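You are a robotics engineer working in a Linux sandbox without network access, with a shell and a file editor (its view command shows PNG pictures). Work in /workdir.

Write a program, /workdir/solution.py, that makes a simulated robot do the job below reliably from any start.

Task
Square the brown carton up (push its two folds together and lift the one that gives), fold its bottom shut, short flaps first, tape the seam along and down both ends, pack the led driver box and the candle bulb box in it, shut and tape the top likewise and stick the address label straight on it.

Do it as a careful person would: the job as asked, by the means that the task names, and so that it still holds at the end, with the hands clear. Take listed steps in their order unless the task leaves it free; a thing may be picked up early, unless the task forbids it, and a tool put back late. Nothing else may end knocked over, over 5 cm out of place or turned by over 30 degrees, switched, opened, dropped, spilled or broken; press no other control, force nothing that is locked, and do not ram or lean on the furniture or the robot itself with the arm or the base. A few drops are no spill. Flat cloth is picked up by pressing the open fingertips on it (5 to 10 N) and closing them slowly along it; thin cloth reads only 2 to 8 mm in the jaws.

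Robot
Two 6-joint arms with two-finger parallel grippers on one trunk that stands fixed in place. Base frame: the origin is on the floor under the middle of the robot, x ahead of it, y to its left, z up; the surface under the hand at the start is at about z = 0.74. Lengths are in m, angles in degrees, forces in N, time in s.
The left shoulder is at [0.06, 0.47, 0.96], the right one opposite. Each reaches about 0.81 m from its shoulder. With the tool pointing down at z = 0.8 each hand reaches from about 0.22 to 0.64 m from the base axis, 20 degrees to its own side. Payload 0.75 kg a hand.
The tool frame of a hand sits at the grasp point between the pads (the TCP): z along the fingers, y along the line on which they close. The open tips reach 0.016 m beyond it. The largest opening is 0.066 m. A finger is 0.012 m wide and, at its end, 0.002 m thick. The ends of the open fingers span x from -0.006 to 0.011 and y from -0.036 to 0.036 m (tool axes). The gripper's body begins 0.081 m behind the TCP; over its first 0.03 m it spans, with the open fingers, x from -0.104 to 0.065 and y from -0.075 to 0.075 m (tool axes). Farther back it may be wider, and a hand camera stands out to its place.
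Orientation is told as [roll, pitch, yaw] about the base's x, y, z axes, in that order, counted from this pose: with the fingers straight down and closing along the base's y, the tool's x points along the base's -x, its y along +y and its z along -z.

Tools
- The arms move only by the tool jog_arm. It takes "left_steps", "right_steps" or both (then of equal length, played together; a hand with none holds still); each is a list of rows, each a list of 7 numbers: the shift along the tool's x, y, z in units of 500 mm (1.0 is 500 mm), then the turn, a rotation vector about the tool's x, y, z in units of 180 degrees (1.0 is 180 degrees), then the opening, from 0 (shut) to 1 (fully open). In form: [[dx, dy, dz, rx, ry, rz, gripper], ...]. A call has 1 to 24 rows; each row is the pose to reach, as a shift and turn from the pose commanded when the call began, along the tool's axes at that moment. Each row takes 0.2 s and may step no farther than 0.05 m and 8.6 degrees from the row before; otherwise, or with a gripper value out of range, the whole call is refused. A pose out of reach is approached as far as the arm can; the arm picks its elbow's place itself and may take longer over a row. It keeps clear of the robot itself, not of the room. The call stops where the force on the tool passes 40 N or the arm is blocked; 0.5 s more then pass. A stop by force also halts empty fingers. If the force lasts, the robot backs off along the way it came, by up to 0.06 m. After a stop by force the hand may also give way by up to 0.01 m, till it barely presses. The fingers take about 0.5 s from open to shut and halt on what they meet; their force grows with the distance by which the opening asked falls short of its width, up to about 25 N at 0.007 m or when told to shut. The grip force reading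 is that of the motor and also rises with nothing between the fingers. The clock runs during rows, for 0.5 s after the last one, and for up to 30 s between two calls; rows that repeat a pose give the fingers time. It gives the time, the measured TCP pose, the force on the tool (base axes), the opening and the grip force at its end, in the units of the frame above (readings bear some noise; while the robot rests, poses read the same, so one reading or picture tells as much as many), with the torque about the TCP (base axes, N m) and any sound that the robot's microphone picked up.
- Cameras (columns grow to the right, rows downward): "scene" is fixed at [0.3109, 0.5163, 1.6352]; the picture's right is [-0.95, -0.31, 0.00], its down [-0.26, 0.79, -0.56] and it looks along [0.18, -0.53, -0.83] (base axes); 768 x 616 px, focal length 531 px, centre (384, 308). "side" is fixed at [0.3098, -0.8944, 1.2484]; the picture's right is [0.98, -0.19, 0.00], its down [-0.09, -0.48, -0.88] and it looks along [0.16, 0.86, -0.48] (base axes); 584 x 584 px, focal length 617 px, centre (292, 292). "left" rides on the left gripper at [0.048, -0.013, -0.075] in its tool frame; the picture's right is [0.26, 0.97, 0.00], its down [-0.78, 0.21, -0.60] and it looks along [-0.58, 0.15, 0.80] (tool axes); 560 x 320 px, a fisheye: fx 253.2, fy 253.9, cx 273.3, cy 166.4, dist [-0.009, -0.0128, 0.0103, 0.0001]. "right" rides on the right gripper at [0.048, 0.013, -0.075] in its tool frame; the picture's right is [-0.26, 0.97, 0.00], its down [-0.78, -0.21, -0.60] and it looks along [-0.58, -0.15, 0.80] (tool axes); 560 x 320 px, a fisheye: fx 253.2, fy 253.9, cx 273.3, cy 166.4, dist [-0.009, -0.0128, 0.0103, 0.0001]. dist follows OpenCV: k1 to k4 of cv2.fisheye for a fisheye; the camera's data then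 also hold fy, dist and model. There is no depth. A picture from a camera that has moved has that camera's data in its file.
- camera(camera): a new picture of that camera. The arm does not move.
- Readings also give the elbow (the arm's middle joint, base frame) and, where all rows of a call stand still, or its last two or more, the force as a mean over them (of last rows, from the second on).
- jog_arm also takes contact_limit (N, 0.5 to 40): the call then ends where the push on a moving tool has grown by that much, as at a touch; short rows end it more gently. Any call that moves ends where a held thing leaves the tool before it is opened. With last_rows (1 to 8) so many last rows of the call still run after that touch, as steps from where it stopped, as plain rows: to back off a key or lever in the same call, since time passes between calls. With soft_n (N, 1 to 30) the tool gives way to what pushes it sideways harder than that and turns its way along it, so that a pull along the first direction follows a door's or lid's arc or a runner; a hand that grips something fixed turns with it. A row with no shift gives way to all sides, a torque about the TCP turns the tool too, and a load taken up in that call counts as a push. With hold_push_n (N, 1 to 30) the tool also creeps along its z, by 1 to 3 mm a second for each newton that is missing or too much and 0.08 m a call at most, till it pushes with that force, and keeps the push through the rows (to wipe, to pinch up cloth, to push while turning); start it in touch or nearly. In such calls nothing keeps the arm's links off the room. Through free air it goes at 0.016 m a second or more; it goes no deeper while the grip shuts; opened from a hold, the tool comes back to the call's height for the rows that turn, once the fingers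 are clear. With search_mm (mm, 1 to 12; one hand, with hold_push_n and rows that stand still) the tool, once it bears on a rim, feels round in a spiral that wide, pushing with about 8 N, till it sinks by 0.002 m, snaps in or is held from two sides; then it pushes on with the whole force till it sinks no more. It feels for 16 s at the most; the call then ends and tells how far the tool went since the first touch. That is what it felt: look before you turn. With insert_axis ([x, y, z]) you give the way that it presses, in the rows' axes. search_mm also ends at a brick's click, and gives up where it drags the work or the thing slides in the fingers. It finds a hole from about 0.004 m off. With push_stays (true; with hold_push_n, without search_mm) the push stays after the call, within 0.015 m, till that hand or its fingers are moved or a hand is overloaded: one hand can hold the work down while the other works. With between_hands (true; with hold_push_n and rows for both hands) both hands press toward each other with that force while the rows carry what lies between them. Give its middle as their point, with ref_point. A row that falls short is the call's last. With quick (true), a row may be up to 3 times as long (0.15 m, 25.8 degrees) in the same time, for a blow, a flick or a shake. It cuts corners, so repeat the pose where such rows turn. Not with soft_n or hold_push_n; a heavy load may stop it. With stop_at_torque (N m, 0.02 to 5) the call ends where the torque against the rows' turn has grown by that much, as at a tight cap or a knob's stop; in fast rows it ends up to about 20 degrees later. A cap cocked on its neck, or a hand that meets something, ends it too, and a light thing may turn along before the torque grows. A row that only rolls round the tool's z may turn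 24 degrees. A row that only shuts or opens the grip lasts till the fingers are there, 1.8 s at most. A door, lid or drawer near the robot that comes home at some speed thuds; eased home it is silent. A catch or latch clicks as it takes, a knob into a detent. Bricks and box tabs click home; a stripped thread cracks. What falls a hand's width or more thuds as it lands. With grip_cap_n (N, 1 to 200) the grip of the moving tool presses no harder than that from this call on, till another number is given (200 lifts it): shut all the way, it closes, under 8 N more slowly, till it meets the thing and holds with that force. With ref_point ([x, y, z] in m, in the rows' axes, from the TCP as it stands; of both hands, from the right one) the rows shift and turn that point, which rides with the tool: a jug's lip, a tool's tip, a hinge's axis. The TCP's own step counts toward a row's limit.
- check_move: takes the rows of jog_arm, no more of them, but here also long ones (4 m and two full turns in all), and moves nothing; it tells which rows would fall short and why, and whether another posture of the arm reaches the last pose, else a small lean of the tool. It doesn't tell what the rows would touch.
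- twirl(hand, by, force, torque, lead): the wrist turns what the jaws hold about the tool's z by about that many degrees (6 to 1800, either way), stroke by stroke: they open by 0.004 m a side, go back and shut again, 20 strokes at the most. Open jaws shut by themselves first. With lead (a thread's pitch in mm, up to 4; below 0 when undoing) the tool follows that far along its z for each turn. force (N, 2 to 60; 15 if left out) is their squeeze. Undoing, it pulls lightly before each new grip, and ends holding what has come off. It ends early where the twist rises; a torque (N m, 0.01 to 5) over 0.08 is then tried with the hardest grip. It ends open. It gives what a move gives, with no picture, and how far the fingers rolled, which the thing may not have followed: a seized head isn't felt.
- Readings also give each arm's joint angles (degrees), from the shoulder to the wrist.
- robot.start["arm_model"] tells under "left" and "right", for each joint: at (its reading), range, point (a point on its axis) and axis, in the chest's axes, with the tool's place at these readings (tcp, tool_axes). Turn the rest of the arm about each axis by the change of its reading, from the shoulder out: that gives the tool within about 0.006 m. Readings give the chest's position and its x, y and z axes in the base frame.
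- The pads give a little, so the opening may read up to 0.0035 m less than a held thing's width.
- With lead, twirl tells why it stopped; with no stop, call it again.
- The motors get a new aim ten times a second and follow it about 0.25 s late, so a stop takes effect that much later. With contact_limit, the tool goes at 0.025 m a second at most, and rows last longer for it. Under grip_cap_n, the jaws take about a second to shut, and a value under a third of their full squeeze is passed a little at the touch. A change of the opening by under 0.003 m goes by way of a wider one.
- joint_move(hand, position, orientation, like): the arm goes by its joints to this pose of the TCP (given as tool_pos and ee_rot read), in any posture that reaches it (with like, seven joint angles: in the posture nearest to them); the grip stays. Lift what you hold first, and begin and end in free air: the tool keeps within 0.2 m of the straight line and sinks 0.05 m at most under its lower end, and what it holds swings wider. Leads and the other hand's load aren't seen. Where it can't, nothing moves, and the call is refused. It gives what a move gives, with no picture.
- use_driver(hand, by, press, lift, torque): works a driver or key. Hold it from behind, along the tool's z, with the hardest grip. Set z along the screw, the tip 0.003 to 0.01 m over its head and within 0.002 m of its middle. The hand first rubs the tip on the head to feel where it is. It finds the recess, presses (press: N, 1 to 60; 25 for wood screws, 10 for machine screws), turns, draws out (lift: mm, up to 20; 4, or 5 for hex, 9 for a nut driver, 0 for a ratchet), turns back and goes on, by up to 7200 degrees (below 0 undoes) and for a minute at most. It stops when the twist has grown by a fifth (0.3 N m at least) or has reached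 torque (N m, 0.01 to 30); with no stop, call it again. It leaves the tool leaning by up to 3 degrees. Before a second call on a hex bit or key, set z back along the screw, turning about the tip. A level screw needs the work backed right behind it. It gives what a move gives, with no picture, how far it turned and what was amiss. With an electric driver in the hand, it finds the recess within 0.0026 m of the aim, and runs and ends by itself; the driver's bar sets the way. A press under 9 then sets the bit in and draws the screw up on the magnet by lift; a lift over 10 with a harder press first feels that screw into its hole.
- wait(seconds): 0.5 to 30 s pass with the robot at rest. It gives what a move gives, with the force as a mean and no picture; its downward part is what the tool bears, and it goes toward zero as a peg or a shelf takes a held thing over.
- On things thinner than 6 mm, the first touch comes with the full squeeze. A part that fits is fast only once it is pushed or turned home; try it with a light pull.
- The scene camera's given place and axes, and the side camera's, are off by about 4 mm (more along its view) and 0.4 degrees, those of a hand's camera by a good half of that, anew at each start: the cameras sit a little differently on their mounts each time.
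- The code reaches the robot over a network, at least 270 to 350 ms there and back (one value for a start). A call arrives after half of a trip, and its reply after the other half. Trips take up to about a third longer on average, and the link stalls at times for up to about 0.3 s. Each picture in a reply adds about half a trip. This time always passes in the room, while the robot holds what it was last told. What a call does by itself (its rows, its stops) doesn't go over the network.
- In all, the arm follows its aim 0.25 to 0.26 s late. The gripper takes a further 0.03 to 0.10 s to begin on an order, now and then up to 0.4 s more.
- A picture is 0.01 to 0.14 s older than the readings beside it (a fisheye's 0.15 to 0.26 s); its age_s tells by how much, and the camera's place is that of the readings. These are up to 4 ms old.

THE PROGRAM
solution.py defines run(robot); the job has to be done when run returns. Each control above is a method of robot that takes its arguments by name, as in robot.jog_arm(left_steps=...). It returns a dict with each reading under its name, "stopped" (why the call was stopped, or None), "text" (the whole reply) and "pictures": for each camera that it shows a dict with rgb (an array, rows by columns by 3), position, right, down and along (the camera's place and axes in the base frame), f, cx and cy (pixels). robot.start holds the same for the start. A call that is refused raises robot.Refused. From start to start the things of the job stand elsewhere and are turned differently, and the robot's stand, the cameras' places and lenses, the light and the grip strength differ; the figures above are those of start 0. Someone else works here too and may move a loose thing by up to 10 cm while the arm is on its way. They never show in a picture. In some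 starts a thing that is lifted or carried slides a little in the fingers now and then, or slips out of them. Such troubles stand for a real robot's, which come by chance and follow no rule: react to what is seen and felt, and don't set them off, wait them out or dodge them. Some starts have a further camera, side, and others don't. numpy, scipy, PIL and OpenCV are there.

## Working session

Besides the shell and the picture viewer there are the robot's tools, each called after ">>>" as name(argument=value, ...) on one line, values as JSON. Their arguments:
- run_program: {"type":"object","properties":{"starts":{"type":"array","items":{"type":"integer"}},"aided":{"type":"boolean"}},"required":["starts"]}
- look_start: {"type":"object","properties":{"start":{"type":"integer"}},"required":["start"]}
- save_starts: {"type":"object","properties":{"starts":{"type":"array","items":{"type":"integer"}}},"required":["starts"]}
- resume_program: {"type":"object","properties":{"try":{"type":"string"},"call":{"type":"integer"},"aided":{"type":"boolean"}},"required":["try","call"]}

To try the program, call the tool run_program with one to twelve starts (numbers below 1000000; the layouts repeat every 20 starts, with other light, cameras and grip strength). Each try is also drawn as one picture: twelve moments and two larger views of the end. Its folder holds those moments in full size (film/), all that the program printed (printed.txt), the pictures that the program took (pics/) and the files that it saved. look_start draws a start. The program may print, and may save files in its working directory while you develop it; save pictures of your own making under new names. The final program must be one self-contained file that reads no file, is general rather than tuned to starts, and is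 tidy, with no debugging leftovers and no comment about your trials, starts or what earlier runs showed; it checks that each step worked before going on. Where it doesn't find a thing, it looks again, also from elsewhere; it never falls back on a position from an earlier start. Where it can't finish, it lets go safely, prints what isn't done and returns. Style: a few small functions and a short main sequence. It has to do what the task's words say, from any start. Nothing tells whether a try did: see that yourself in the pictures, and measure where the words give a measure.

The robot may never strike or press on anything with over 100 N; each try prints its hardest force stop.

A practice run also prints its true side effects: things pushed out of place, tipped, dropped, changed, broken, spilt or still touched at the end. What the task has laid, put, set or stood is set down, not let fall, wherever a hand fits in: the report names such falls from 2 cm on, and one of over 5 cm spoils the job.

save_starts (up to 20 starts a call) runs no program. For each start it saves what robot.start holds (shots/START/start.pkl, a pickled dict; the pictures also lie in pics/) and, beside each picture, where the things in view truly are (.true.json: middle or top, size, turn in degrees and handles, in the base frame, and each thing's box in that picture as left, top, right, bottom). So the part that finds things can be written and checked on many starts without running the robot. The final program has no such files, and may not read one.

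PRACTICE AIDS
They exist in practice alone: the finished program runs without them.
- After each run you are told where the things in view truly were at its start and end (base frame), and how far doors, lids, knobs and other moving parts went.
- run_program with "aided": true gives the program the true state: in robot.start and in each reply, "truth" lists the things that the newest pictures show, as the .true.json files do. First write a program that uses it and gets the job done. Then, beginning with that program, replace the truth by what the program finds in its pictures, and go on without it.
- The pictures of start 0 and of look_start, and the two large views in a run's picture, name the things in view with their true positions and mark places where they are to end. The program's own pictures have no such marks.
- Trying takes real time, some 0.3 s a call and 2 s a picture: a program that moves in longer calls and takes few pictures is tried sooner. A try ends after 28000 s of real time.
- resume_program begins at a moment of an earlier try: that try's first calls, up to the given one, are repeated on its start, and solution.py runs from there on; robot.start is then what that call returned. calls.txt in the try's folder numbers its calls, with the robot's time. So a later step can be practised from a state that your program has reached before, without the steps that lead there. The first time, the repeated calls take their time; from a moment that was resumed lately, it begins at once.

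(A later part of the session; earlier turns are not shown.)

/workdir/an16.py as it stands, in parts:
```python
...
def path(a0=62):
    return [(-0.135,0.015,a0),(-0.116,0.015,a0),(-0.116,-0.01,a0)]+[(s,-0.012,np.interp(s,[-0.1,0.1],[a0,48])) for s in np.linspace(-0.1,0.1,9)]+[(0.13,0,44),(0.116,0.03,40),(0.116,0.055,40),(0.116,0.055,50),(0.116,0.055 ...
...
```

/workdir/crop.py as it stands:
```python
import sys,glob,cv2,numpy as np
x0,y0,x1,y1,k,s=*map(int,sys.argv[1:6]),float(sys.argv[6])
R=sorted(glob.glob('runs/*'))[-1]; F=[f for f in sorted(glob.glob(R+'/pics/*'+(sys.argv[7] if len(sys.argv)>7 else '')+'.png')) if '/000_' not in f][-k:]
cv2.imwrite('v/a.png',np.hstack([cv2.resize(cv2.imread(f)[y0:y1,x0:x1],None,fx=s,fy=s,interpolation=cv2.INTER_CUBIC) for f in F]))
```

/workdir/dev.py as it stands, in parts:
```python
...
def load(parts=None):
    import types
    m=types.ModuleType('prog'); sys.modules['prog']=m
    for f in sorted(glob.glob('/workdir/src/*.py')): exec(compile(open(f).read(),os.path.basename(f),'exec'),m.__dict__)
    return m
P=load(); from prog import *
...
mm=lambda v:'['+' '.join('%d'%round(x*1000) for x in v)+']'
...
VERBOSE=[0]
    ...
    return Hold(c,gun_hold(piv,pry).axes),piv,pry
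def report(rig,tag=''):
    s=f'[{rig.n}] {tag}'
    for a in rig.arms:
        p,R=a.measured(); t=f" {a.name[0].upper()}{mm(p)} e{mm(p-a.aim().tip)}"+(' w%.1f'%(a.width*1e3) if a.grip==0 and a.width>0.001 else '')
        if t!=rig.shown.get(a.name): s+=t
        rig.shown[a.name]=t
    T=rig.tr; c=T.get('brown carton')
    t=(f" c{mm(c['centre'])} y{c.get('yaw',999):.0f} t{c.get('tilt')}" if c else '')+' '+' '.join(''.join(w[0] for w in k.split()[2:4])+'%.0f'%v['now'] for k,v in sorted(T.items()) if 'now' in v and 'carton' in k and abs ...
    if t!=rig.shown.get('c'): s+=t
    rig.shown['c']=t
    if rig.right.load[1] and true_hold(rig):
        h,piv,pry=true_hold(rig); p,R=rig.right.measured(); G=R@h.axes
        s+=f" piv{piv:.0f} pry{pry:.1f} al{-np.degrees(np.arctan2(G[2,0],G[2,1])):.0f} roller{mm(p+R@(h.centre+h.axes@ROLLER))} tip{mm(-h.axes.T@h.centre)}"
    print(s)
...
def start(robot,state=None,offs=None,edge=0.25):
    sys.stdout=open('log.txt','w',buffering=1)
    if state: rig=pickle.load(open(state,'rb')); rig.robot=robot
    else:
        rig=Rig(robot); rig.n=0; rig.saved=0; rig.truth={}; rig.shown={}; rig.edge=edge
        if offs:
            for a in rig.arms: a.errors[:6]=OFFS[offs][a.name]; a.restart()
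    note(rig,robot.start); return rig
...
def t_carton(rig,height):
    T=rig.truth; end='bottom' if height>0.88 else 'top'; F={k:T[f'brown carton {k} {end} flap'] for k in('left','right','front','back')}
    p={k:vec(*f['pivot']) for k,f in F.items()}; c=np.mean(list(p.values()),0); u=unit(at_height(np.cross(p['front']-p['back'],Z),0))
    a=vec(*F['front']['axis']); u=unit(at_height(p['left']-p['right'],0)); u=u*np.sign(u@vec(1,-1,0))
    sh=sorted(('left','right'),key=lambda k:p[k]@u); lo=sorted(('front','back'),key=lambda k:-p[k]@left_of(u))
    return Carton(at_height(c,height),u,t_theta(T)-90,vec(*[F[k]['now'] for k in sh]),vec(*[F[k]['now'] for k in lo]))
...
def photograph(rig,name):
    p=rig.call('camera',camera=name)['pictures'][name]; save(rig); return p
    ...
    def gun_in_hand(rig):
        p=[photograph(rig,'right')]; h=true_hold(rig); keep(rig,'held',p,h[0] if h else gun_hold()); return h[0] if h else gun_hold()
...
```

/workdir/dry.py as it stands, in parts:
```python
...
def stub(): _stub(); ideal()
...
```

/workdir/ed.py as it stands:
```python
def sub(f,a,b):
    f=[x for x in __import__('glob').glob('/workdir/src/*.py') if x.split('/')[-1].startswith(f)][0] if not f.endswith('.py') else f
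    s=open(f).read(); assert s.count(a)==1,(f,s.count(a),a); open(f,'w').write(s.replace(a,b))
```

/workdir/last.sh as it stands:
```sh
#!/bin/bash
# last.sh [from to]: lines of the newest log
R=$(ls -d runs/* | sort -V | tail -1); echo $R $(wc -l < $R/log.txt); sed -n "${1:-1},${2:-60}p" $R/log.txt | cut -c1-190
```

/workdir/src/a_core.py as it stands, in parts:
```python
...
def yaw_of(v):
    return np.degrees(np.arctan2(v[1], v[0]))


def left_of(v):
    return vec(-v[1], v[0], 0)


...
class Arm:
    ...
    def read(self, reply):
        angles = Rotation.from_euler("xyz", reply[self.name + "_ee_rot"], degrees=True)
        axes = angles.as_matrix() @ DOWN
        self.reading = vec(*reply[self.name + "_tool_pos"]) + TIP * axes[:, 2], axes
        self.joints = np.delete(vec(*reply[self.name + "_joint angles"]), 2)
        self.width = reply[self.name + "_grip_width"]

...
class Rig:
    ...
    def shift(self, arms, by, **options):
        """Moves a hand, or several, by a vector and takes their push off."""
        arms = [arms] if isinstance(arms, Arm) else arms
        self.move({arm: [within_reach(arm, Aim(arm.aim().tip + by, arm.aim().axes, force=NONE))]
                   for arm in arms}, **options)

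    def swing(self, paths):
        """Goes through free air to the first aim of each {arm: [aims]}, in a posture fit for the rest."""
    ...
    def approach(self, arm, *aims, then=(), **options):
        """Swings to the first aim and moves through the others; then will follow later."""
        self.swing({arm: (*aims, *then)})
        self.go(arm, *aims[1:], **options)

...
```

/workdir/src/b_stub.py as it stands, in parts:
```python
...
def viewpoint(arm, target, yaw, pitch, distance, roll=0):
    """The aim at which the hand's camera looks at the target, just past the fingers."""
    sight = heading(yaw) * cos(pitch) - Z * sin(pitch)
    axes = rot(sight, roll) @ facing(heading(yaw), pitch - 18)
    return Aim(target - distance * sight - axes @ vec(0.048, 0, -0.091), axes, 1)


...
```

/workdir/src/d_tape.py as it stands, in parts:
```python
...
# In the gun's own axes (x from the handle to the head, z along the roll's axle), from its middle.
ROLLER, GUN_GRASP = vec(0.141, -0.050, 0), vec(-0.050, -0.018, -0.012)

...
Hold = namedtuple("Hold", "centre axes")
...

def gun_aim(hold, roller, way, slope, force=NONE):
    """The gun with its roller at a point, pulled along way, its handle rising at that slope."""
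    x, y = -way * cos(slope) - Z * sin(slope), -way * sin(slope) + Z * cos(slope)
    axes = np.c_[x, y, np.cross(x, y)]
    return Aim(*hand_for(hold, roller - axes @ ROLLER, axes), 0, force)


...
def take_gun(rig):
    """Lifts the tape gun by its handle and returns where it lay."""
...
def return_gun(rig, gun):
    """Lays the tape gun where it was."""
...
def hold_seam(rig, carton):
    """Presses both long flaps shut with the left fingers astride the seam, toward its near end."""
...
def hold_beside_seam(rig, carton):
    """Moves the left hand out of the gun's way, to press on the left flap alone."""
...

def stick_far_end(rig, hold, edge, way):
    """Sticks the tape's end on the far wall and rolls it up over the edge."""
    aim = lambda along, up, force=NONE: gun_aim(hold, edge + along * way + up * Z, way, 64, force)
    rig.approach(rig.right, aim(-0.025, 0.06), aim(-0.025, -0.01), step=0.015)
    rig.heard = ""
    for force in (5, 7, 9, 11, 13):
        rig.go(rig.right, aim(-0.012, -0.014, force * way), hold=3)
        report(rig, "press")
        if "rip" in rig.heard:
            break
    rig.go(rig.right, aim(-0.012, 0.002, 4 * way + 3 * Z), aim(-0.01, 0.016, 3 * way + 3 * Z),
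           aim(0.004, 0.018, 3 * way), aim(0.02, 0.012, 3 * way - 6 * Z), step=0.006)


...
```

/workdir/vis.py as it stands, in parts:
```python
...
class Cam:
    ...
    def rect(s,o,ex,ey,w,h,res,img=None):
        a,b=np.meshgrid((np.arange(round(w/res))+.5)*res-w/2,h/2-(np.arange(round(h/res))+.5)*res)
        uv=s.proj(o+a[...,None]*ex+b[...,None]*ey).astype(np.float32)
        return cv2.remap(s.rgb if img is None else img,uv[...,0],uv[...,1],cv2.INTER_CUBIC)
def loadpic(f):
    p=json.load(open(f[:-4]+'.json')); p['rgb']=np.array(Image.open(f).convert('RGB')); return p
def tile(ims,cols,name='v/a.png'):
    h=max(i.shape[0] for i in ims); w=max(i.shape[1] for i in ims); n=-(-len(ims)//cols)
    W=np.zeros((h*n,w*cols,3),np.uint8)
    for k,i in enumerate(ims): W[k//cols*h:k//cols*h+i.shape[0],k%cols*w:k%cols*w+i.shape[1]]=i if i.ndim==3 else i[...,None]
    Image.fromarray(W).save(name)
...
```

>>> resume_program(try="056_start10", call=111, aided=true)

```text
start 10: the program ran to its end; ended at 336 s after 41 calls; force stops 0; side effects: none; picture: runs/057_start10/film.png
truly, at the start (base frame, m): brown carton middle [0.378, 0.083, 0.742], turned 9.0 degrees; led driver box middle [0.314, -0.302, 0.76], turned 55.0 degrees; brown carton inside top [0.385, 0.039, 0.813], turned 9.0 degrees; candle bulb box middle [0.453, -0.313, 0.76], turned 69.0 degrees; address label middle [0.622, -0.304, 0.815], turned -84.0 degrees; brown carton left bottom flap middle [0.362, -0.003, 0.748], turned to 0.0 degrees (shut 90.0, open 0.0); brown carton left wall middle [0.348, 0.078, 0.748], turned to 2.0 degrees (shut 90.0, open 0.0); brown carton front bottom flap middle [0.392, -0.002, 0.742], turned to 0.0 degrees (shut 90.0, open 0.0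); brown carton left top flap middle [0.335, 0.16, 0.748], turned to 0.0 degrees (shut 90.0, open 0.0); brown carton front top flap middle [0.364, 0.168, 0.742], turned to 0.0 degrees (shut 90.0, open 0.0); label feeder middle [0.648, -0.301, 0.777], turned -84.0 degrees; brown carton back wall middle [0.516, 0.106, 0.751], turned to 178.0 degrees (shut 90.0, open 0.0); brown carton back bottom flap middle [0.53, 0.021, 0.751], turned to 0.0 degrees (shut 90.0, open 0.0); brown carton back top flap middle [0.502, 0.191, 0.751], turned to 0.0 degrees (shut 90.0, open 0.0); brown carton right bottom flap middle [0.559, 0.03, 0.744], turned to -0.0 degrees (shut 90.0, open 0.0); brown carton right top flap middle [0.532, 0.192, 0.744], turned to -0.0 degrees (shut 90.0, open 0.0)
truly, at the end (base frame, m): brown carton middle [0.313, -0.079, 0.861], turned -31.0 degrees; led driver box middle [0.314, -0.302, 0.76], turned 55.0 degrees; brown carton inside top [0.35, -0.018, 0.906], turned -31.0 degrees; candle bulb box middle [0.453, -0.313, 0.76], turned 69.0 degrees; address label middle [0.622, -0.304, 0.815], turned -84.0 degrees; brown carton back bottom flap middle [0.374, 0.009, 0.912], turned to 90.7 degrees (shut 90.0, open 0.0); brown carton back wall middle [0.393, 0.04, 0.861], turned to 92.8 degrees (shut 90.0, open 0.0); brown carton right bottom flap middle [0.411, -0.053, 0.9], turned to 102.9 degrees (shut 90.0, open 0.0); brown carton left bottom flap middle [0.295, 0.014, 0.9], turned to 102.8 degrees (shut 90.0, open 0.0); brown carton front bottom flap middle [0.331, -0.049, 0.912], turned to 90.3 degrees (shut 90.0, open 0.0); brown carton right wall middle [0.44, -0.073, 0.861], turned to 87.2 degrees (shut 90.0, open 0.0); brown carton left wall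 middle [0.266, 0.033, 0.861], turned to 87.2 degrees (shut 90.0, open 0.0); blue tape gun middle [0.665, -0.47, 0.769], turned -3.0 degrees; brown carton back top flap middle [0.393, 0.039, 0.775], turned to 0.9 degrees (shut 90.0, open 0.0); red banana plug middle [0.561, -0.611, 0.746], turned 0.0 degrees; red banana plug middle [0.519, -0.611, 0.746], turned 0.0 degrees
truly, parts that move: brown carton left bottom flap turns from 90 (shut) to 0 (open) degrees: 0 at the start, 0 to 102.8 on the way, 102.8 at the end; brown carton left wall turns from 90 (shut) to 0 (open) degrees: 2 at the start, 2 to 87.2 on the way, 87.2 at the end; brown carton front bottom flap turns from 90 (shut) to 0 (open) degrees: 0 at the start, 0 to 90.7 on the way, 90.3 at the end; brown carton left top flap turns from 90 (shut) to 0 (open) degrees: 0 at the start, 0 to 0 on the way, 0 at the end; brown carton front top flap turns from 90 (shut) to 0 (open) degrees: 0 at the start, 0 to 2.8 on the way, 0.9 at the end; brown carton back wall turns from 90 (shut) to 0 (open) degrees: 178 at the start, 92.8 to 178 on the way, 92.8 at the end; brown carton back bottom flap turns from 90 (shut) to 0 (open) degrees: 0 at the start, 0 to 90.7 on the way, 90.7 at the end; brown carton back top flap turns from 90 (shut) to 0 (open) degrees: 0 at the start, -0.8 to 1 on the way, 0.9 at the end
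```

```bash
cd /workdir && ./last.sh
```

```text
runs/057_start10 28
Carton(centre=array([ 0.352 , -0.0212,  0.9115]), u=array([ 0.854 , -0.5203, -0.    ]), skew=-2.9000000000000057, shorts=array([102.8, 102.8]), longs=array([90.7, 90.7]))
[112] look held [-35 20 29] [[-1. -0. -1.]
 [-0.  1.  0.]
 [ 1.  0. -1.]]
[441 -75 915] [263 33 915]
[116] press L[302 9 917] e[-5 3 -3] R[404 -47 1075] e[-2 2 -6] w22.2 c[312 -81 861] y-31 t90 bb91 fb91 ft2 lb103 lw87 rb103 piv45 pry3.6 al61 roller[451 -83 892] tip[-48 -14 -3]
[117] press R[399 -44 1074] e[-7 5 -7] w23.0 piv46 pry5.8 al60 roller[449 -82 893] tip[-47 -15 -2]
[118] press R[397 -43 1073] e[-9 6 -8] w23.4 piv46 pry7.1 al60 roller[450 -82 893] tip[-47 -15 -2]
[119] press L[301 10 916] e[-5 3 -4] R[395 -40 1074] e[-11 9 -7] w24.6 c[312 -81 861] y-31 t90 bb91 fb91 ft3 lb103 lw87 rb103 piv46 pry9.2 al58 roller[452 -81 895] tip[-48 -16 -3]
[120] press L[301 10 916] e[-6 3 -4] R[390 -36 1074] e[-16 13 -7] w25.7 c[311 -81 861] y-31 t90 bb91 fb91 ft3 lb103 lw87 rb103 piv47 pry11.6 al56 roller[452 -83 897] tip[-50 -16 -2]
  >> 121 heard: rip, rip
[121] up L[301 10 916] e[-5 3 -4] R[365 -26 1110] e[-14 7 3] w22.2 c[312 -81 861] y-31 t90 bb91 fb91 ft2 lb103 lw87 rb103 piv47 pry4.4 al60 roller[415 -66 926] tip[-51 -13 -4]
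  >> 124 heard: rip, rip
[124] first R[301 16 1098] e[-9 7 -4] w23.8 piv48 pry8.3 al51 roller[372 -45 926] tip[-51 -15 -5]
  >> 130 heard: rip, rip, rip
[130] second L[377 21 921] e[-1 -1 1] R[161 96 1073] e[-15 5 -8] w23.8 c[312 -79 861] y-31 t90 bb91 fb91 lb103 lw87 rb103 piv48 pry8.1 al39 roller[263 17 925] tip[-52 -13 -5]
[133] over L[377 20 921] e[-1 -1 1] R[139 111 1032] e[-4 0 -13] w23.0 piv41 pry-5.2 al47 roller[231 60 863] tip[-55 -12 -3]
[134] down R[159 102 1003] e[9 -5 -14] w23.0 piv42 pry-5.1 al46 roller[253 45 838] tip[-54 -14 -4]
[135] tip R[165 98 1013] e[6 -4 -13] w23.0 piv41 pry-5.0 al49 roller[251 46 842] tip[-54 -14 -4]
[136] tip R[171 93 1021] e[3 -3 -12] w23.0 piv41 pry-5.2 al53 roller[246 49 842] tip[-54 -13 -4]
[137] tip R[177 88 1029] e[-1 -2 -10] w22.6 c[312 -79 861] y-31 t90 bb91 fb90 lb103 lw87 rb103 piv42 pry-4.9 al57 roller[243 51 845] tip[-56 -13 -4]
[138] tip R[184 84 1036] e[-4 0 -10] w22.6 piv42 pry-4.7 al61 roller[240 53 847] tip[-55 -13 -4]
[139] tip L[377 20 921] e[-1 -1 2] R[193 79 1042] e[-5 1 -9] w22.6 c[313 -79 861] y-31 t90 bb91 fb90 lb103 lw87 rb103 piv43 pry-4.5 al65 roller[236 52 849] tip[-55 -13 -4]
[140] tip R[201 73 1048] e[-8 1 -7] w22.6 piv43 pry-4.9 al69 roller[229 52 851] tip[-55 -13 -4]
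  >> 141 heard: snap
[141] done L[377 20 922] e[-1 -1 2] R[281 29 1167] e[0 1 -7] w21.8 piv44 pry-1.4 al57 roller[344 -15 982] tip[-56 -12 -4]
[149] gun R[585 -486 933] e[1 2 1]
[150] end L[405 67 999] e[1 2 -1] R[585 -486 935] e[1 2 2]
```

```bash
cd /workdir && ls runs/057_start10/pics/*.png; python3 - <<'E'
import cv2,glob,numpy as np
R='runs/057_start10/pics/'
r=[cv2.imread(f) for f in sorted(glob.glob(R+'*right.png'))]
s=[cv2.imread(f) for f in sorted(glob.glob(R+'*side.png'))]
sc=cv2.imread(sorted(glob.glob(R+'*scene.png'))[-1])
top=np.vstack([np.hstack(r[0:2]),np.hstack(r[2:4])])
b=np.hstack([cv2.resize(x[130:410,130:410],(280,280)) for x in s[:4]])
cv2.imwrite('v/a.png',np.vstack([top,b]))
E
```

```text
runs/057_start10/pics/145_side.png
runs/057_start10/pics/146_right.png
runs/057_start10/pics/158_right.png
runs/057_start10/pics/159_side.png
runs/057_start10/pics/161_right.png
runs/057_start10/pics/168_right.png
runs/057_start10/pics/169_side.png
runs/057_start10/pics/180_side.png
runs/057_start10/pics/190_side.png
runs/057_start10/pics/191_scene.png
```

View /workdir/v/a.png

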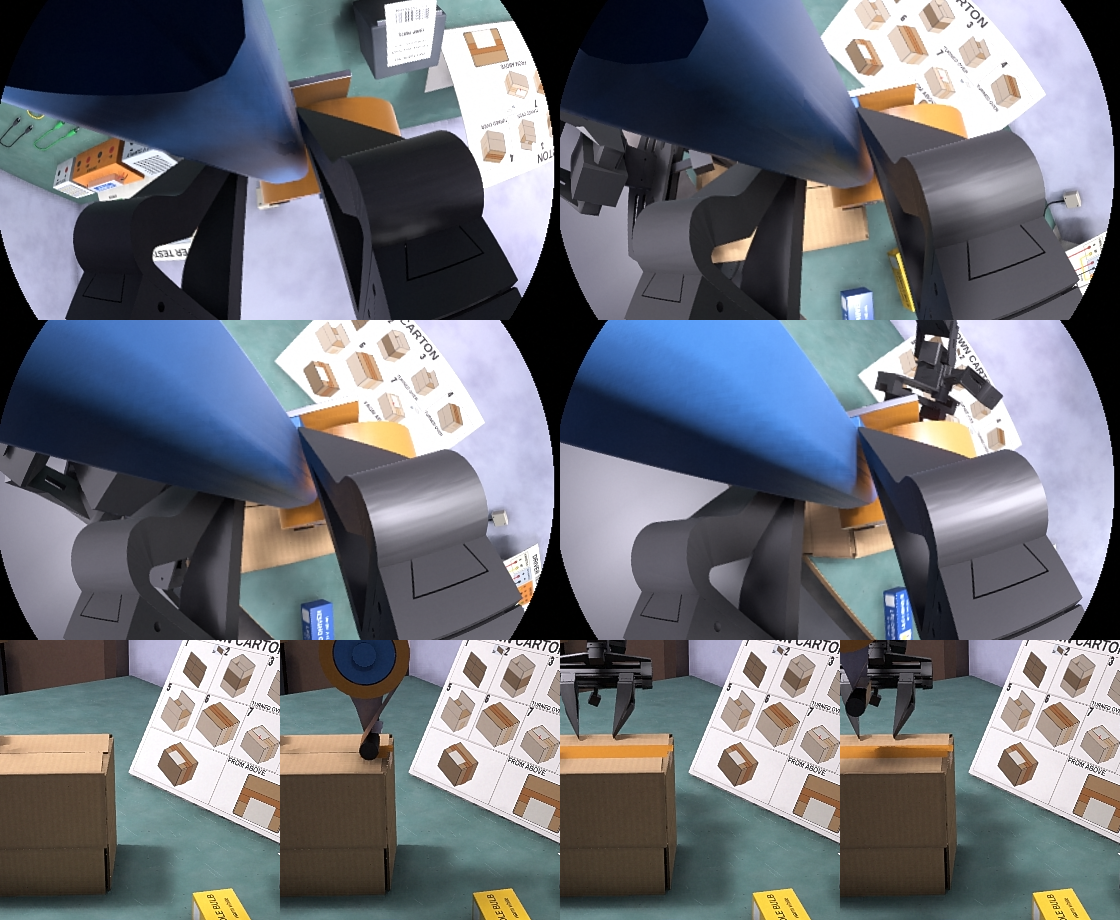

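```bash
cd /workdir && ls runs/057_start10/film; python3 - <<'E'
import cv2,glob,numpy as np
R='runs/057_start10/pics/'
a=cv2.imread(R+'190_side.png')[180:400,60:300]; b=cv2.imread(R+'191_scene.png')[150:370,280:520]; c=cv2.imread(R+'180_side.png')[180:400,60:300]
cv2.imwrite('v/a.png',cv2.resize(np.hstack([c,a,b]),None,fx=2,fy=2,interpolation=cv2.INTER_CUBIC))
E
```

```text
00_241s.png
01_256s.png
02_256s.png
03_271s.png
04_285s.png
05_285s.png
06_300s.png
07_300s.png
08_319s.png
09_336s.png
10_336s.png
11_336s.png
```

View /workdir/v/a.png

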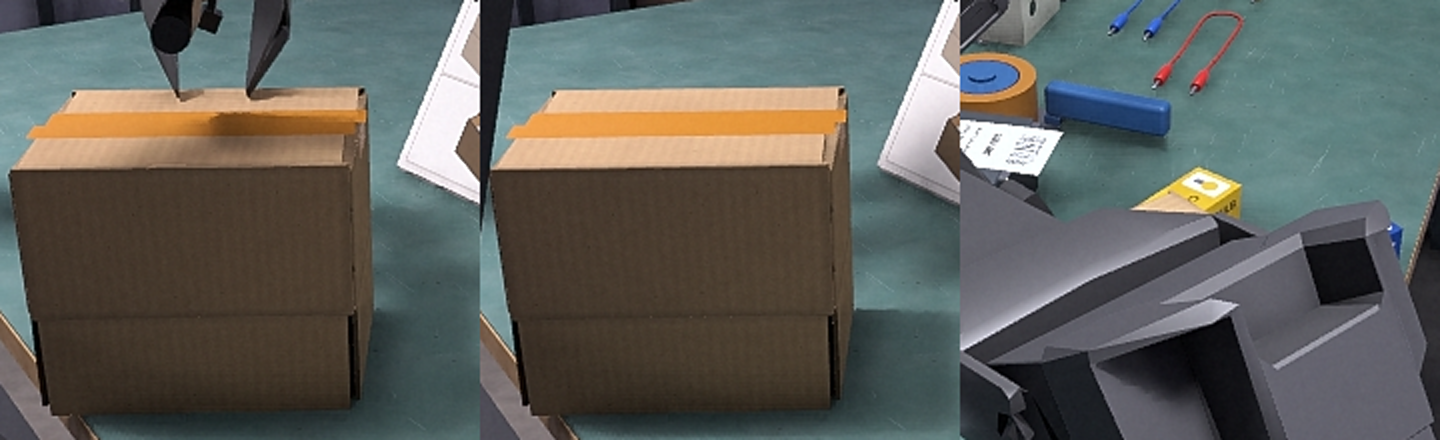

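```bash
cd /workdir && cat > exp.py <<'E'
def main(robot):
    stub(); rig=start(robot,'/workdir/runs/057_start10/state_152.pkl'); VERBOSE[0]=0
    c=t_carton(rig,INVERTED); way=-c.u
    far, near = [c.centre + s * 0.1037 * way -0.02*Z for s in (-1, 1)]
    rig.shift(rig.left,vec(0,0.1,0.05))
    rig.swing({rig.right:[viewpoint(rig.right,far,95,35,0.24)]}); photograph(rig,'right')
    rig.swing({rig.right:[viewpoint(rig.right,far,60,45,0.3)]})
    rig.swing({rig.left:[viewpoint(rig.left,near,-60,35,0.24)]}); photograph(rig,'left')
E
python3 dry.py v
```

```text
  swing <module> r[9, 25, 103, 79, 76, 53]
  swing <module> r[25, -17, 136, 86, 31, 77]
  swing <module> l[75, -14, 159, -157, 40, -14] ok 69 rows
```

>>> resume_program(try="057_start10", call=152, aided=true)

```text
start 10: the program ran to its end; ended at 355 s after 7 calls; force stops 0; side effects: none; picture: runs/058_start10/film.png
truly, at the start (base frame, m): brown carton middle [0.378, 0.083, 0.742], turned 9.0 degrees; led driver box middle [0.314, -0.302, 0.76], turned 55.0 degrees; brown carton inside top [0.385, 0.039, 0.813], turned 9.0 degrees; candle bulb box middle [0.453, -0.313, 0.76], turned 69.0 degrees; address label middle [0.622, -0.304, 0.815], turned -84.0 degrees; brown carton left bottom flap middle [0.362, -0.003, 0.748], turned to 0.0 degrees (shut 90.0, open 0.0); brown carton left wall middle [0.348, 0.078, 0.748], turned to 2.0 degrees (shut 90.0, open 0.0); brown carton front bottom flap middle [0.392, -0.002, 0.742], turned to 0.0 degrees (shut 90.0, open 0.0); brown carton left top flap middle [0.335, 0.16, 0.748], turned to 0.0 degrees (shut 90.0, open 0.0); brown carton front top flap middle [0.364, 0.168, 0.742], turned to 0.0 degrees (shut 90.0, open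 0.0); label feeder middle [0.648, -0.301, 0.777], turned -84.0 degrees; brown carton back wall middle [0.516, 0.106, 0.751], turned to 178.0 degrees (shut 90.0, open 0.0); brown carton back bottom flap middle [0.53, 0.021, 0.751], turned to 0.0 degrees (shut 90.0, open 0.0); brown carton back top flap middle [0.502, 0.191, 0.751], turned to 0.0 degrees (shut 90.0, open 0.0); brown carton right bottom flap middle [0.559, 0.03, 0.744], turned to -0.0 degrees (shut 90.0, open 0.0); brown carton right top flap middle [0.532, 0.192, 0.744], turned to -0.0 degrees (shut 90.0, open 0.0)
truly, at the end (base frame, m): brown carton middle [0.313, -0.079, 0.861], turned -31.0 degrees; led driver box middle [0.314, -0.302, 0.76], turned 55.0 degrees; brown carton inside top [0.35, -0.018, 0.906], turned -31.0 degrees; candle bulb box middle [0.453, -0.313, 0.76], turned 69.0 degrees; address label middle [0.622, -0.304, 0.815], turned -84.0 degrees; brown carton left wall middle [0.266, 0.033, 0.861], turned to 87.2 degrees (shut 90.0, open 0.0); brown carton left bottom flap middle [0.295, 0.014, 0.9], turned to 102.8 degrees (shut 90.0, open 0.0); brown carton front bottom flap middle [0.331, -0.049, 0.912], turned to 90.3 degrees (shut 90.0, open 0.0); brown carton right bottom flap middle [0.411, -0.053, 0.9], turned to 102.9 degrees (shut 90.0, open 0.0); brown carton left top flap middle [0.266, 0.033, 0.779], turned to 0.0 degrees (shut 90.0, open 0.0); brown carton right wall middle [0.44, -0.073, 0.861], turned to 87.2 degrees (shut 90.0, open 0.0); brown carton back bottom flap middle [0.374, 0.009, 0.912], turned to 90.7 degrees (shut 90.0, open 0.0); brown carton back wall middle [0.393, 0.04, 0.861], turned to 92.8 degrees (shut 90.0, open 0.0); brown carton front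 top flap middle [0.313, -0.079, 0.775], turned to 0.9 degrees (shut 90.0, open 0.0); brown carton back top flap middle [0.393, 0.039, 0.775], turned to 1.0 degrees (shut 90.0, open 0.0); brown carton right top flap middle [0.44, -0.073, 0.779], turned to -0.0 degrees (shut 90.0, open 0.0)
truly, parts that move: brown carton left bottom flap turns from 90 (shut) to 0 (open) degrees: 0 at the start, 0 to 102.8 on the way, 102.8 at the end; brown carton left wall turns from 90 (shut) to 0 (open) degrees: 2 at the start, 2 to 87.2 on the way, 87.2 at the end; brown carton front bottom flap turns from 90 (shut) to 0 (open) degrees: 0 at the start, 0 to 90.7 on the way, 90.3 at the end; brown carton left top flap turns from 90 (shut) to 0 (open) degrees: 0 at the start, 0 to 0 on the way, 0 at the end; brown carton front top flap turns from 90 (shut) to 0 (open) degrees: 0 at the start, 0 to 2.8 on the way, 0.9 at the end; brown carton back wall turns from 90 (shut) to 0 (open) degrees: 178 at the start, 92.8 to 178 on the way, 92.8 at the end; brown carton back bottom flap turns from 90 (shut) to 0 (open) degrees: 0 at the start, 0 to 90.7 on the way, 90.7 at the end; brown carton back top flap turns from 90 (shut) to 0 (open) degrees: 0 at the start, -0.8 to 1 on the way, 1 at the end
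```

```bash
cd /workdir && ./last.sh; python3 crop.py 0 0 560 320 2 1.3
```

```text
runs/058_start10 0
```

View /workdir/v/a.png

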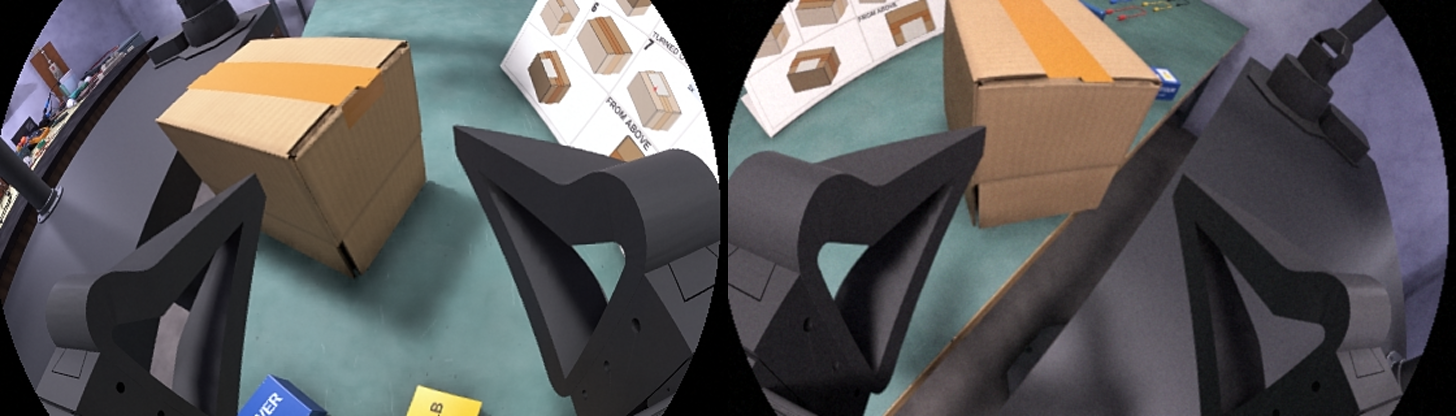

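```bash
cd /workdir && cat vis.py | head -60; ls runs/054_start10/*.pkl | grep look; ls v | head -80
```

```text
from lib import *
import cv2
from PIL import Image
class Cam:
    def __init__(s,p):
        s.rgb=np.asarray(p['rgb']); s.p=np.array(p['position'],float)
        M=np.c_[p['right'],p['down'],p['along']]; U,_,V=np.linalg.svd(M); s.R=U@V
        s.f=A(p['f'],p.get('fy',p['f'])); s.c=A(p['cx'],p['cy']); s.k=np.array(p['dist']) if p.get('model')=='fisheye' else None
    def moved(s,x):
        import copy; c=copy.copy(s); c.p=s.p+x[:3]; c.R=Rot.from_rotvec(x[3:6]).as_matrix()@s.R; return c
    def proj(s,P):
        d=(np.asarray(P)-s.p)@s.R
        if s.k is None: return s.c+s.f*d[...,:2]/np.maximum(d[...,2:],1e-3)-0.5
        r=np.linalg.norm(d[...,:2],axis=-1,keepdims=True)+1e-12; t=np.arctan2(r,d[...,2:]); t2=np.minimum(t*t,2.0)
        return s.c+s.f*d[...,:2]/r*t*(1+t2*(s.k[0]+t2*(s.k[1]+t2*(s.k[2]+t2*s.k[3]))))-0.5
    def ray(s,uv):
        m=(np.asarray(uv,float)+0.5-s.c)/s.f
        if s.k is None: d=np.concatenate([m,np.ones_like(m[...,:1])],-1)
        else:
            r=np.linalg.norm(m,axis=-1,keepdims=True)+1e-12; t=r.copy()
            for _ in range(6): t2=t*t; t=r/(1+t2*(s.k[0]+t2*(s.k[1]+t2*(s.k[2]+t2*s.k[3]))))
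            d=np.concatenate([m/r*np.sin(t),np.cos(t)],-1)
        return (d/np.linalg.norm(d,axis=-1,keepdims=True))@s.R.T
    def onz(s,uv,z):
        d=s.ray(uv); return s.p+d*((z-s.p[2])/d[...,2:])
    def rect(s,o,ex,ey,w,h,res,img=None):
        a,b=np.meshgrid((np.arange(round(w/res))+.5)*res-w/2,h/2-(np.arange(round(h/res))+.5)*res)
        uv=s.proj(o+a[...,None]*ex+b[...,None]*ey).astype(np.float32)
        return cv2.remap(s.rgb if img is None else img,uv[...,0],uv[...,1],cv2.INTER_CUBIC)
def loadpic(f):
    p=json.load(open(f[:-4]+'.json')); p['rgb']=np.array(Image.open(f).convert('RGB')); return p
def tile(ims,cols,name='v/a.png'):
    h=max(i.shape[0] for i in ims); w=max(i.shape[1] for i in ims); n=-(-len(ims)//cols)
    W=np.zeros((h*n,w*cols,3),np.uint8)
    for k,i in enumerate(ims): W[k//cols*h:k//cols*h+i.shape[0],k%cols*w:k%cols*w+i.shape[1]]=i if i.ndim==3 else i[...,None]
    Image.fromarray(W).save(name)
def flat_truth(T):
    c=T['brown carton']; a=np.radians(c['yaw']); u=A(np.cos(a),np.sin(a),0)
    return A(*c['centre'][:2],0.74)+0.07*u,u,np.cross(Z,u)
from scipy.ndimage import map_coordinates, gaussian_filter1d
def seg(a,b,n,m=0.008):
    a,b=A(*a),A(*b); L=np.linalg.norm(b-a); t=np.linspace(m,L-m,max(2,int(L/0.01)))/L
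    return a+t[:,None]*(b-a),np.tile(A(*n),(len(t),1))
def flat_edges():
    E=[]
    for s in (1,-1):
        E+=[seg((-.167,s*.1185,.007),(-.032,s*.1185,.012),(0,s,0)),seg((-.026,s*.1212,.0125),(.168,s*.1212,.0125),(0,s,0)),
            seg((-.167,s*.05,.007),(-.167,s*.1185,.007),(-1,0,0)),seg((.168,s*.05,.0125),(.168,s*.121,.0125),(1,0,0)),
            seg((-.032,s*.05,.012),(-.032,s*.1185,.012),(1,0,0)),seg((-.026,s*.05,.0125),(-.026,s*.121,.0125),(-1,0,0))]
    E+=[seg((-.171,-.047,.007),(-.171,.047,.007),(-1,0,0)),seg((.171,-.047,.0125),(.171,.047,.0125),(1,0,0))]
    return np.vstack([e[0] for e in E]),np.vstack([e[1] for e in E])
def find_edges(cam,F,P,T,N,rng,valid=None,thr=4):
    uv=cam.proj(P); t=cam.proj(P+T*1e-3)-uv; n=t[:,::-1]*[1,-1]; n/=np.linalg.norm(n,axis=1,keepdims=True)+1e-12
    n*=np.sign(((cam.proj(P+N*1e-3)-uv)*n).sum(1))[:,None]
    s=np.arange(-rng-2,rng+2.01,0.5); Q=uv[:,None]+s[None,:,None]*n[:,None]
    pr=map_coordinates(F,[Q[...,1],Q[...,0]],order=1,mode='nearest')
    g=-gaussian_filter1d(pr,1.6,axis=1,order=1)*2
    ok=map_coordinates(np.ones(F.shape,np.float32) if valid is None else valid.astype(np.float32),[Q[...,1],Q[...,0]],order=0,cval=0)>0.5
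    g=g*ok; g[:,:4]=0; g[:,-4:]=0
    k=np.clip((g*(1-0.5*(s/(rng+2))**2)).argmax(1),1,len(s)-2); i=np.arange(len(P))
runs/054_start10/look_103_gun.pkl
runs/054_start10/look_26_flat.pkl
runs/054_start10/look_47_tube.pkl
runs/054_start10/look_61_tube.pkl
runs/054_start10/look_72_carton.pkl
runs/054_start10/look_86_carton.pkl
runs/054_start10/look_96_carton.pkl
a.png
b.png
m0.png
m1.png
m2.png
m3.png
```

```bash
cd /workdir && cat > an20.py <<'E'
from vis import *
import pickle
L=pickle.load(open('runs/054_start10/look_103_gun.pkl','rb')) if 0 else None
import sys; sys.path.insert(0,'/workdir'); import dev
L=pickle.load(open('runs/054_start10/look_103_gun.pkl','rb'))
c=Cam(L['pics'][0]); g=L['true']
u=g.u; v=np.cross([0,0,1],u)
a=c.rect(np.r_[g.centre[:2],0.785],u,v,0.40,0.22,0.0006)
for x in range(-150,200,50): cv2.line(a,(int((x/1000+0.2)/0.0006),0),(int((x/1000+0.2)/0.0006),12),(255,255,0),1)
s=Cam(loadpic('runs/057_start10/pics/159_side.png'))
b=cv2.resize(s.rgb[60:280,150:300],None,fx=367/220,fy=367/220,interpolation=cv2.INTER_CUBIC)
l=cv2.resize(s.rgb[120:370,330:530],None,fx=2.2,fy=2.2,interpolation=cv2.INTER_CUBIC)
tile([np.hstack([a,b[:a.shape[0]]]),np.hstack([l,cv2.resize(c.rgb,(int(560*550/320),550))[:,200:700]])],1)
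E
python3 an20.py
```

```text
(no output)
```

View /workdir/v/a.png

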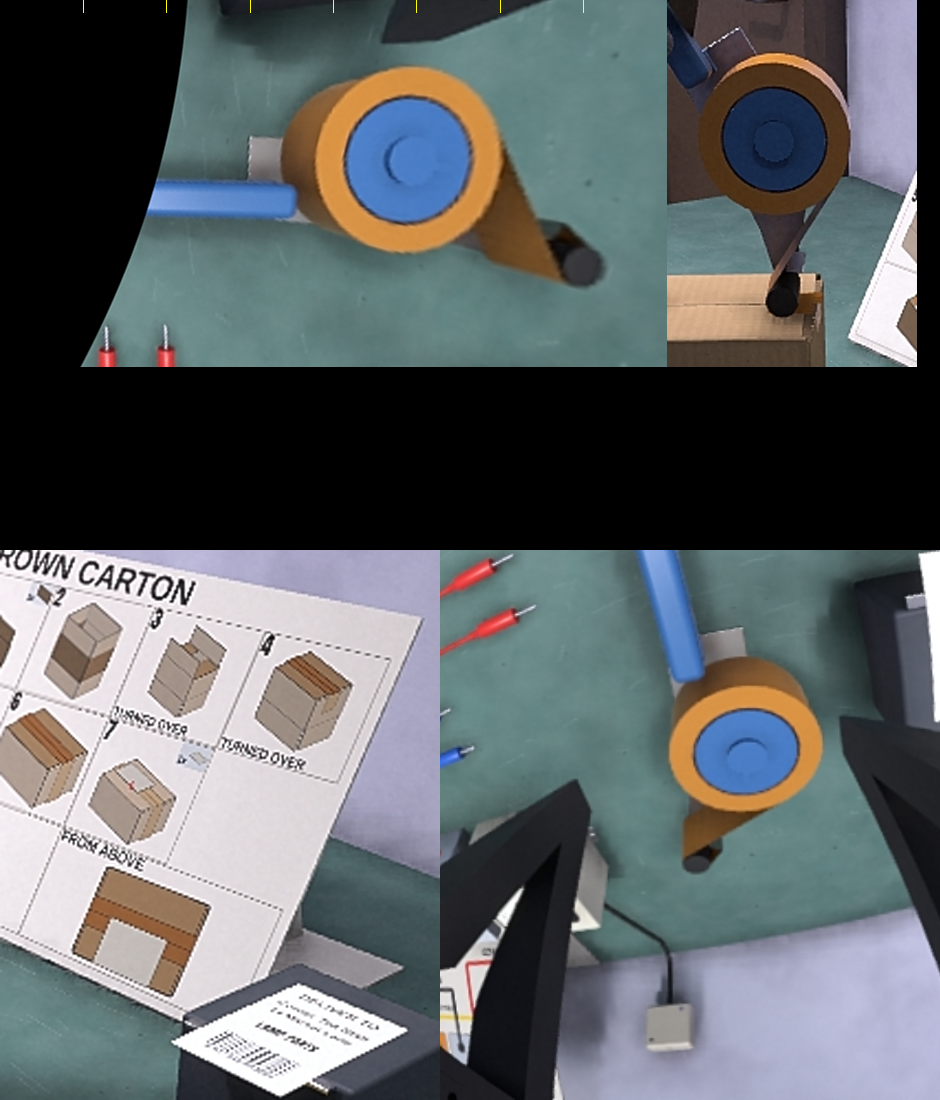

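```bash
cd /workdir && python3 - <<'E'
s=open('src/d_tape.py').read()
a=s.index('def stick_far_end'); 
s=s[:a]+'''def roll(rig, hold, edge, way, *points, **options):
    """Takes the roller through points: (along way and up from the edge, slope, pry, push along and up)."""
    rig.go(rig.right, *[gun_aim(pried(hold, pry), edge + along * way + up * Z, way, slope, push * way + lift * Z)
                        for along, up, slope, pry, push, lift in points], **{"step": 0.007, **options})


def stick_far_end(rig, hold, edge, way):
    """Sticks the tape's end on the far wall and rolls it up over the edge."""
    rig.approach(rig.right, *[gun_aim(hold, edge - 0.03 * way + up * Z, way, 81) for up in (0.06, -0.045)], step=0.015)
    report(rig, "low")
    roll(rig, hold, edge, way, (-0.012, -0.045, 80, 7, 5, 0), hold=2)
    report(rig, "press"); photograph(rig,'side')
    roll(rig, hold, edge, way, (-0.012, -0.02, 80, 7, 5, 2))
    report(rig, "half")
    roll(rig, hold, edge, way, (-0.012, 0.002, 80, 7, 4, 2), (-0.008, 0.014, 80, 5, 3, 2))
    report(rig, "edge")
    roll(rig, hold, edge, way, (0.004, 0.015, 79, 4, 3, 0), (0.02, 0.012, 78, 4, 3, -6))


def finish_near_end(rig, hold, edge, way):
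    """Rolls the tape over the near edge and down the wall, and cuts it by tipping the blade in."""
    roll(rig, hold, edge, way, (0.006, 0.011, 42, 2, 2, -3), (0.014, 0.002, 41, -3, 1, -2))
    report(rig, "corner"); photograph(rig,'side')
    roll(rig, hold, edge, way, (0.013, -0.012, 40, -5, -2, -2))
    report(rig, "over")
    roll(rig, hold, edge, way, (0.012, -0.025, 40, -6, -4, -2))
    report(rig, "mid")
    roll(rig, hold, edge, way, (0.012, -0.05, 40, -6, -4, -2))
    report(rig, "down"); photograph(rig,'side')
    rig.heard = ""
    for slope in range(44, 65, 4):
        roll(rig, hold, edge, way, (0.012, -0.05, slope, -6, -4, 0), turn=2, hold=1)
        report(rig, "tip")
        if "snap" in rig.heard:
            break
    photograph(rig,'side')
    roll(rig, hold, edge, way, (0.035, -0.045, 50, -4, 0, 0), (0.035, 0.04, 48, -4, 0, 0), (0, 0.07, 48, -4, 0, 0),
         (-0.1, 0.09, 55, -4, 0, 0), step=0.015)


def tape_seam(rig, height):
    """Tapes the upper seam, from down the far wall to down the near one."""
    carton = find_carton(rig, height)
    hold_seam(rig, carton)
    gun = take_gun(rig)
    lay_tape(rig, carton, gun_in_hand(rig))
    return_gun(rig, gun)
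    rig.shift(rig.left, 0.08 * Z + 0.05 * left_of(carton.u))


def lay_tape(rig, carton, hold):
    way = -carton.u
    far, near = [carton.centre + s * 0.1037 * way + 0.0037 * Z for s in (-1, 1)]
    rig.ref = far, way
    stick_far_end(rig, hold, far, way)
    report(rig, "up")
    roll(rig, hold, far, way, (0.095, 0.012, 72, 4, 3, -7), step=0.01)
    report(rig, "first"); photograph(rig,'side')
    hold_beside_seam(rig, carton)
    roll(rig, hold, far, way, (0.15, 0.012, 58, 5, 3, -6), (0.2, 0.012, 44, 6, 3, -4), step=0.01)
    report(rig, "second")
    rig.ref = near, way
    finish_near_end(rig, hold, near, way)
'''
s=s.replace('vec(-0.050, -0.018, -0.012)','vec(-0.050, -0.018, -0.021)')
s=s.replace('''def gun_aim(''','''def pried(hold, deg):
    """The hold after a push on the roller has turned the gun between the jaws."""
    turn, grasp = rot(hold.axes[:, 2], deg), hold.centre + hold.axes @ vec(-0.066, -0.018, 0)
    return Hold(grasp + turn @ (hold.centre - grasp), turn @ hold.axes)


def gun_aim(''')
open('src/d_tape.py','w').write(s)
from ed import sub
sub('dev.py',"roller{mm(p+R@(h.centre+h.axes@ROLLER))}","roller{mm(rel(rig,p+R@(h.centre+h.axes@ROLLER)))}")
sub('dev.py',"def report(","def rel(rig,p):\n    if not hasattr(rig,'ref'): return p\n    e,w=rig.ref; return vec((p-e)@w,(p-e)@left_of(w),(p-e)[2])\ndef report(")
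sub('dev.py',"s=f'[{rig.n}] {tag}'\n    for a in rig.arms:","s=f'[{rig.n}] {tag}'\n    for a in rig.arms[rig.right.load[1]>0:]:")
E
cat > exp.py <<'E'
def main(robot):
    stub(); rig=start(robot,'/workdir/runs/054_start10/state_101.pkl'); VERBOSE[0]=0
    carton=t_carton(rig,INVERTED)
    gun = take_gun(rig); report(rig,'taken')
    lay_tape(rig,carton,P.gun_in_hand(rig))
    return_gun(rig, gun)
    rig.shift(rig.left, 0.08 * Z + 0.05 * left_of(carton.u))
    ends(rig,carton)
E
cat >> dev.py <<'E'
def ends(rig,c):
    far, near = [c.centre - s * 0.1037 * c.u -0.02*Z for s in (-1, 1)]
    rig.shift(rig.left,vec(0,0.1,0.05))
    rig.swing({rig.right:[viewpoint(rig.right,far,yaw_of(c.u)+130,35,0.24)]}); photograph(rig,'right')
    rig.swing({rig.right:[viewpoint(rig.right,far,60,45,0.3)]})
    rig.swing({rig.left:[viewpoint(rig.left,near,-60,35,0.24)]}); photograph(rig,'left')
E
python3 dry.py v
```

```text
  swing take_gun r[0, 26, 71, 0, 73, 0]
  swing take_gun r[-2, 21, 101, -1, 28, 2]
  swing stick_far_end r[40, 11, 64, 8, 61, 156] Traceback (most recent call last):
  File "/workdir/dry.py", line 77, in <module>
    try: exec(src,globals()); DRY=1; main(F); err='ok'
                                     ~~~~^^^
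  File "<string>", line 5, in main
  File "d_tape.py", line 145, in lay_tape
  File "d_tape.py", line 101, in stick_far_end
TypeError: roll() got multiple values for argument 'hold'
 87 rows
```

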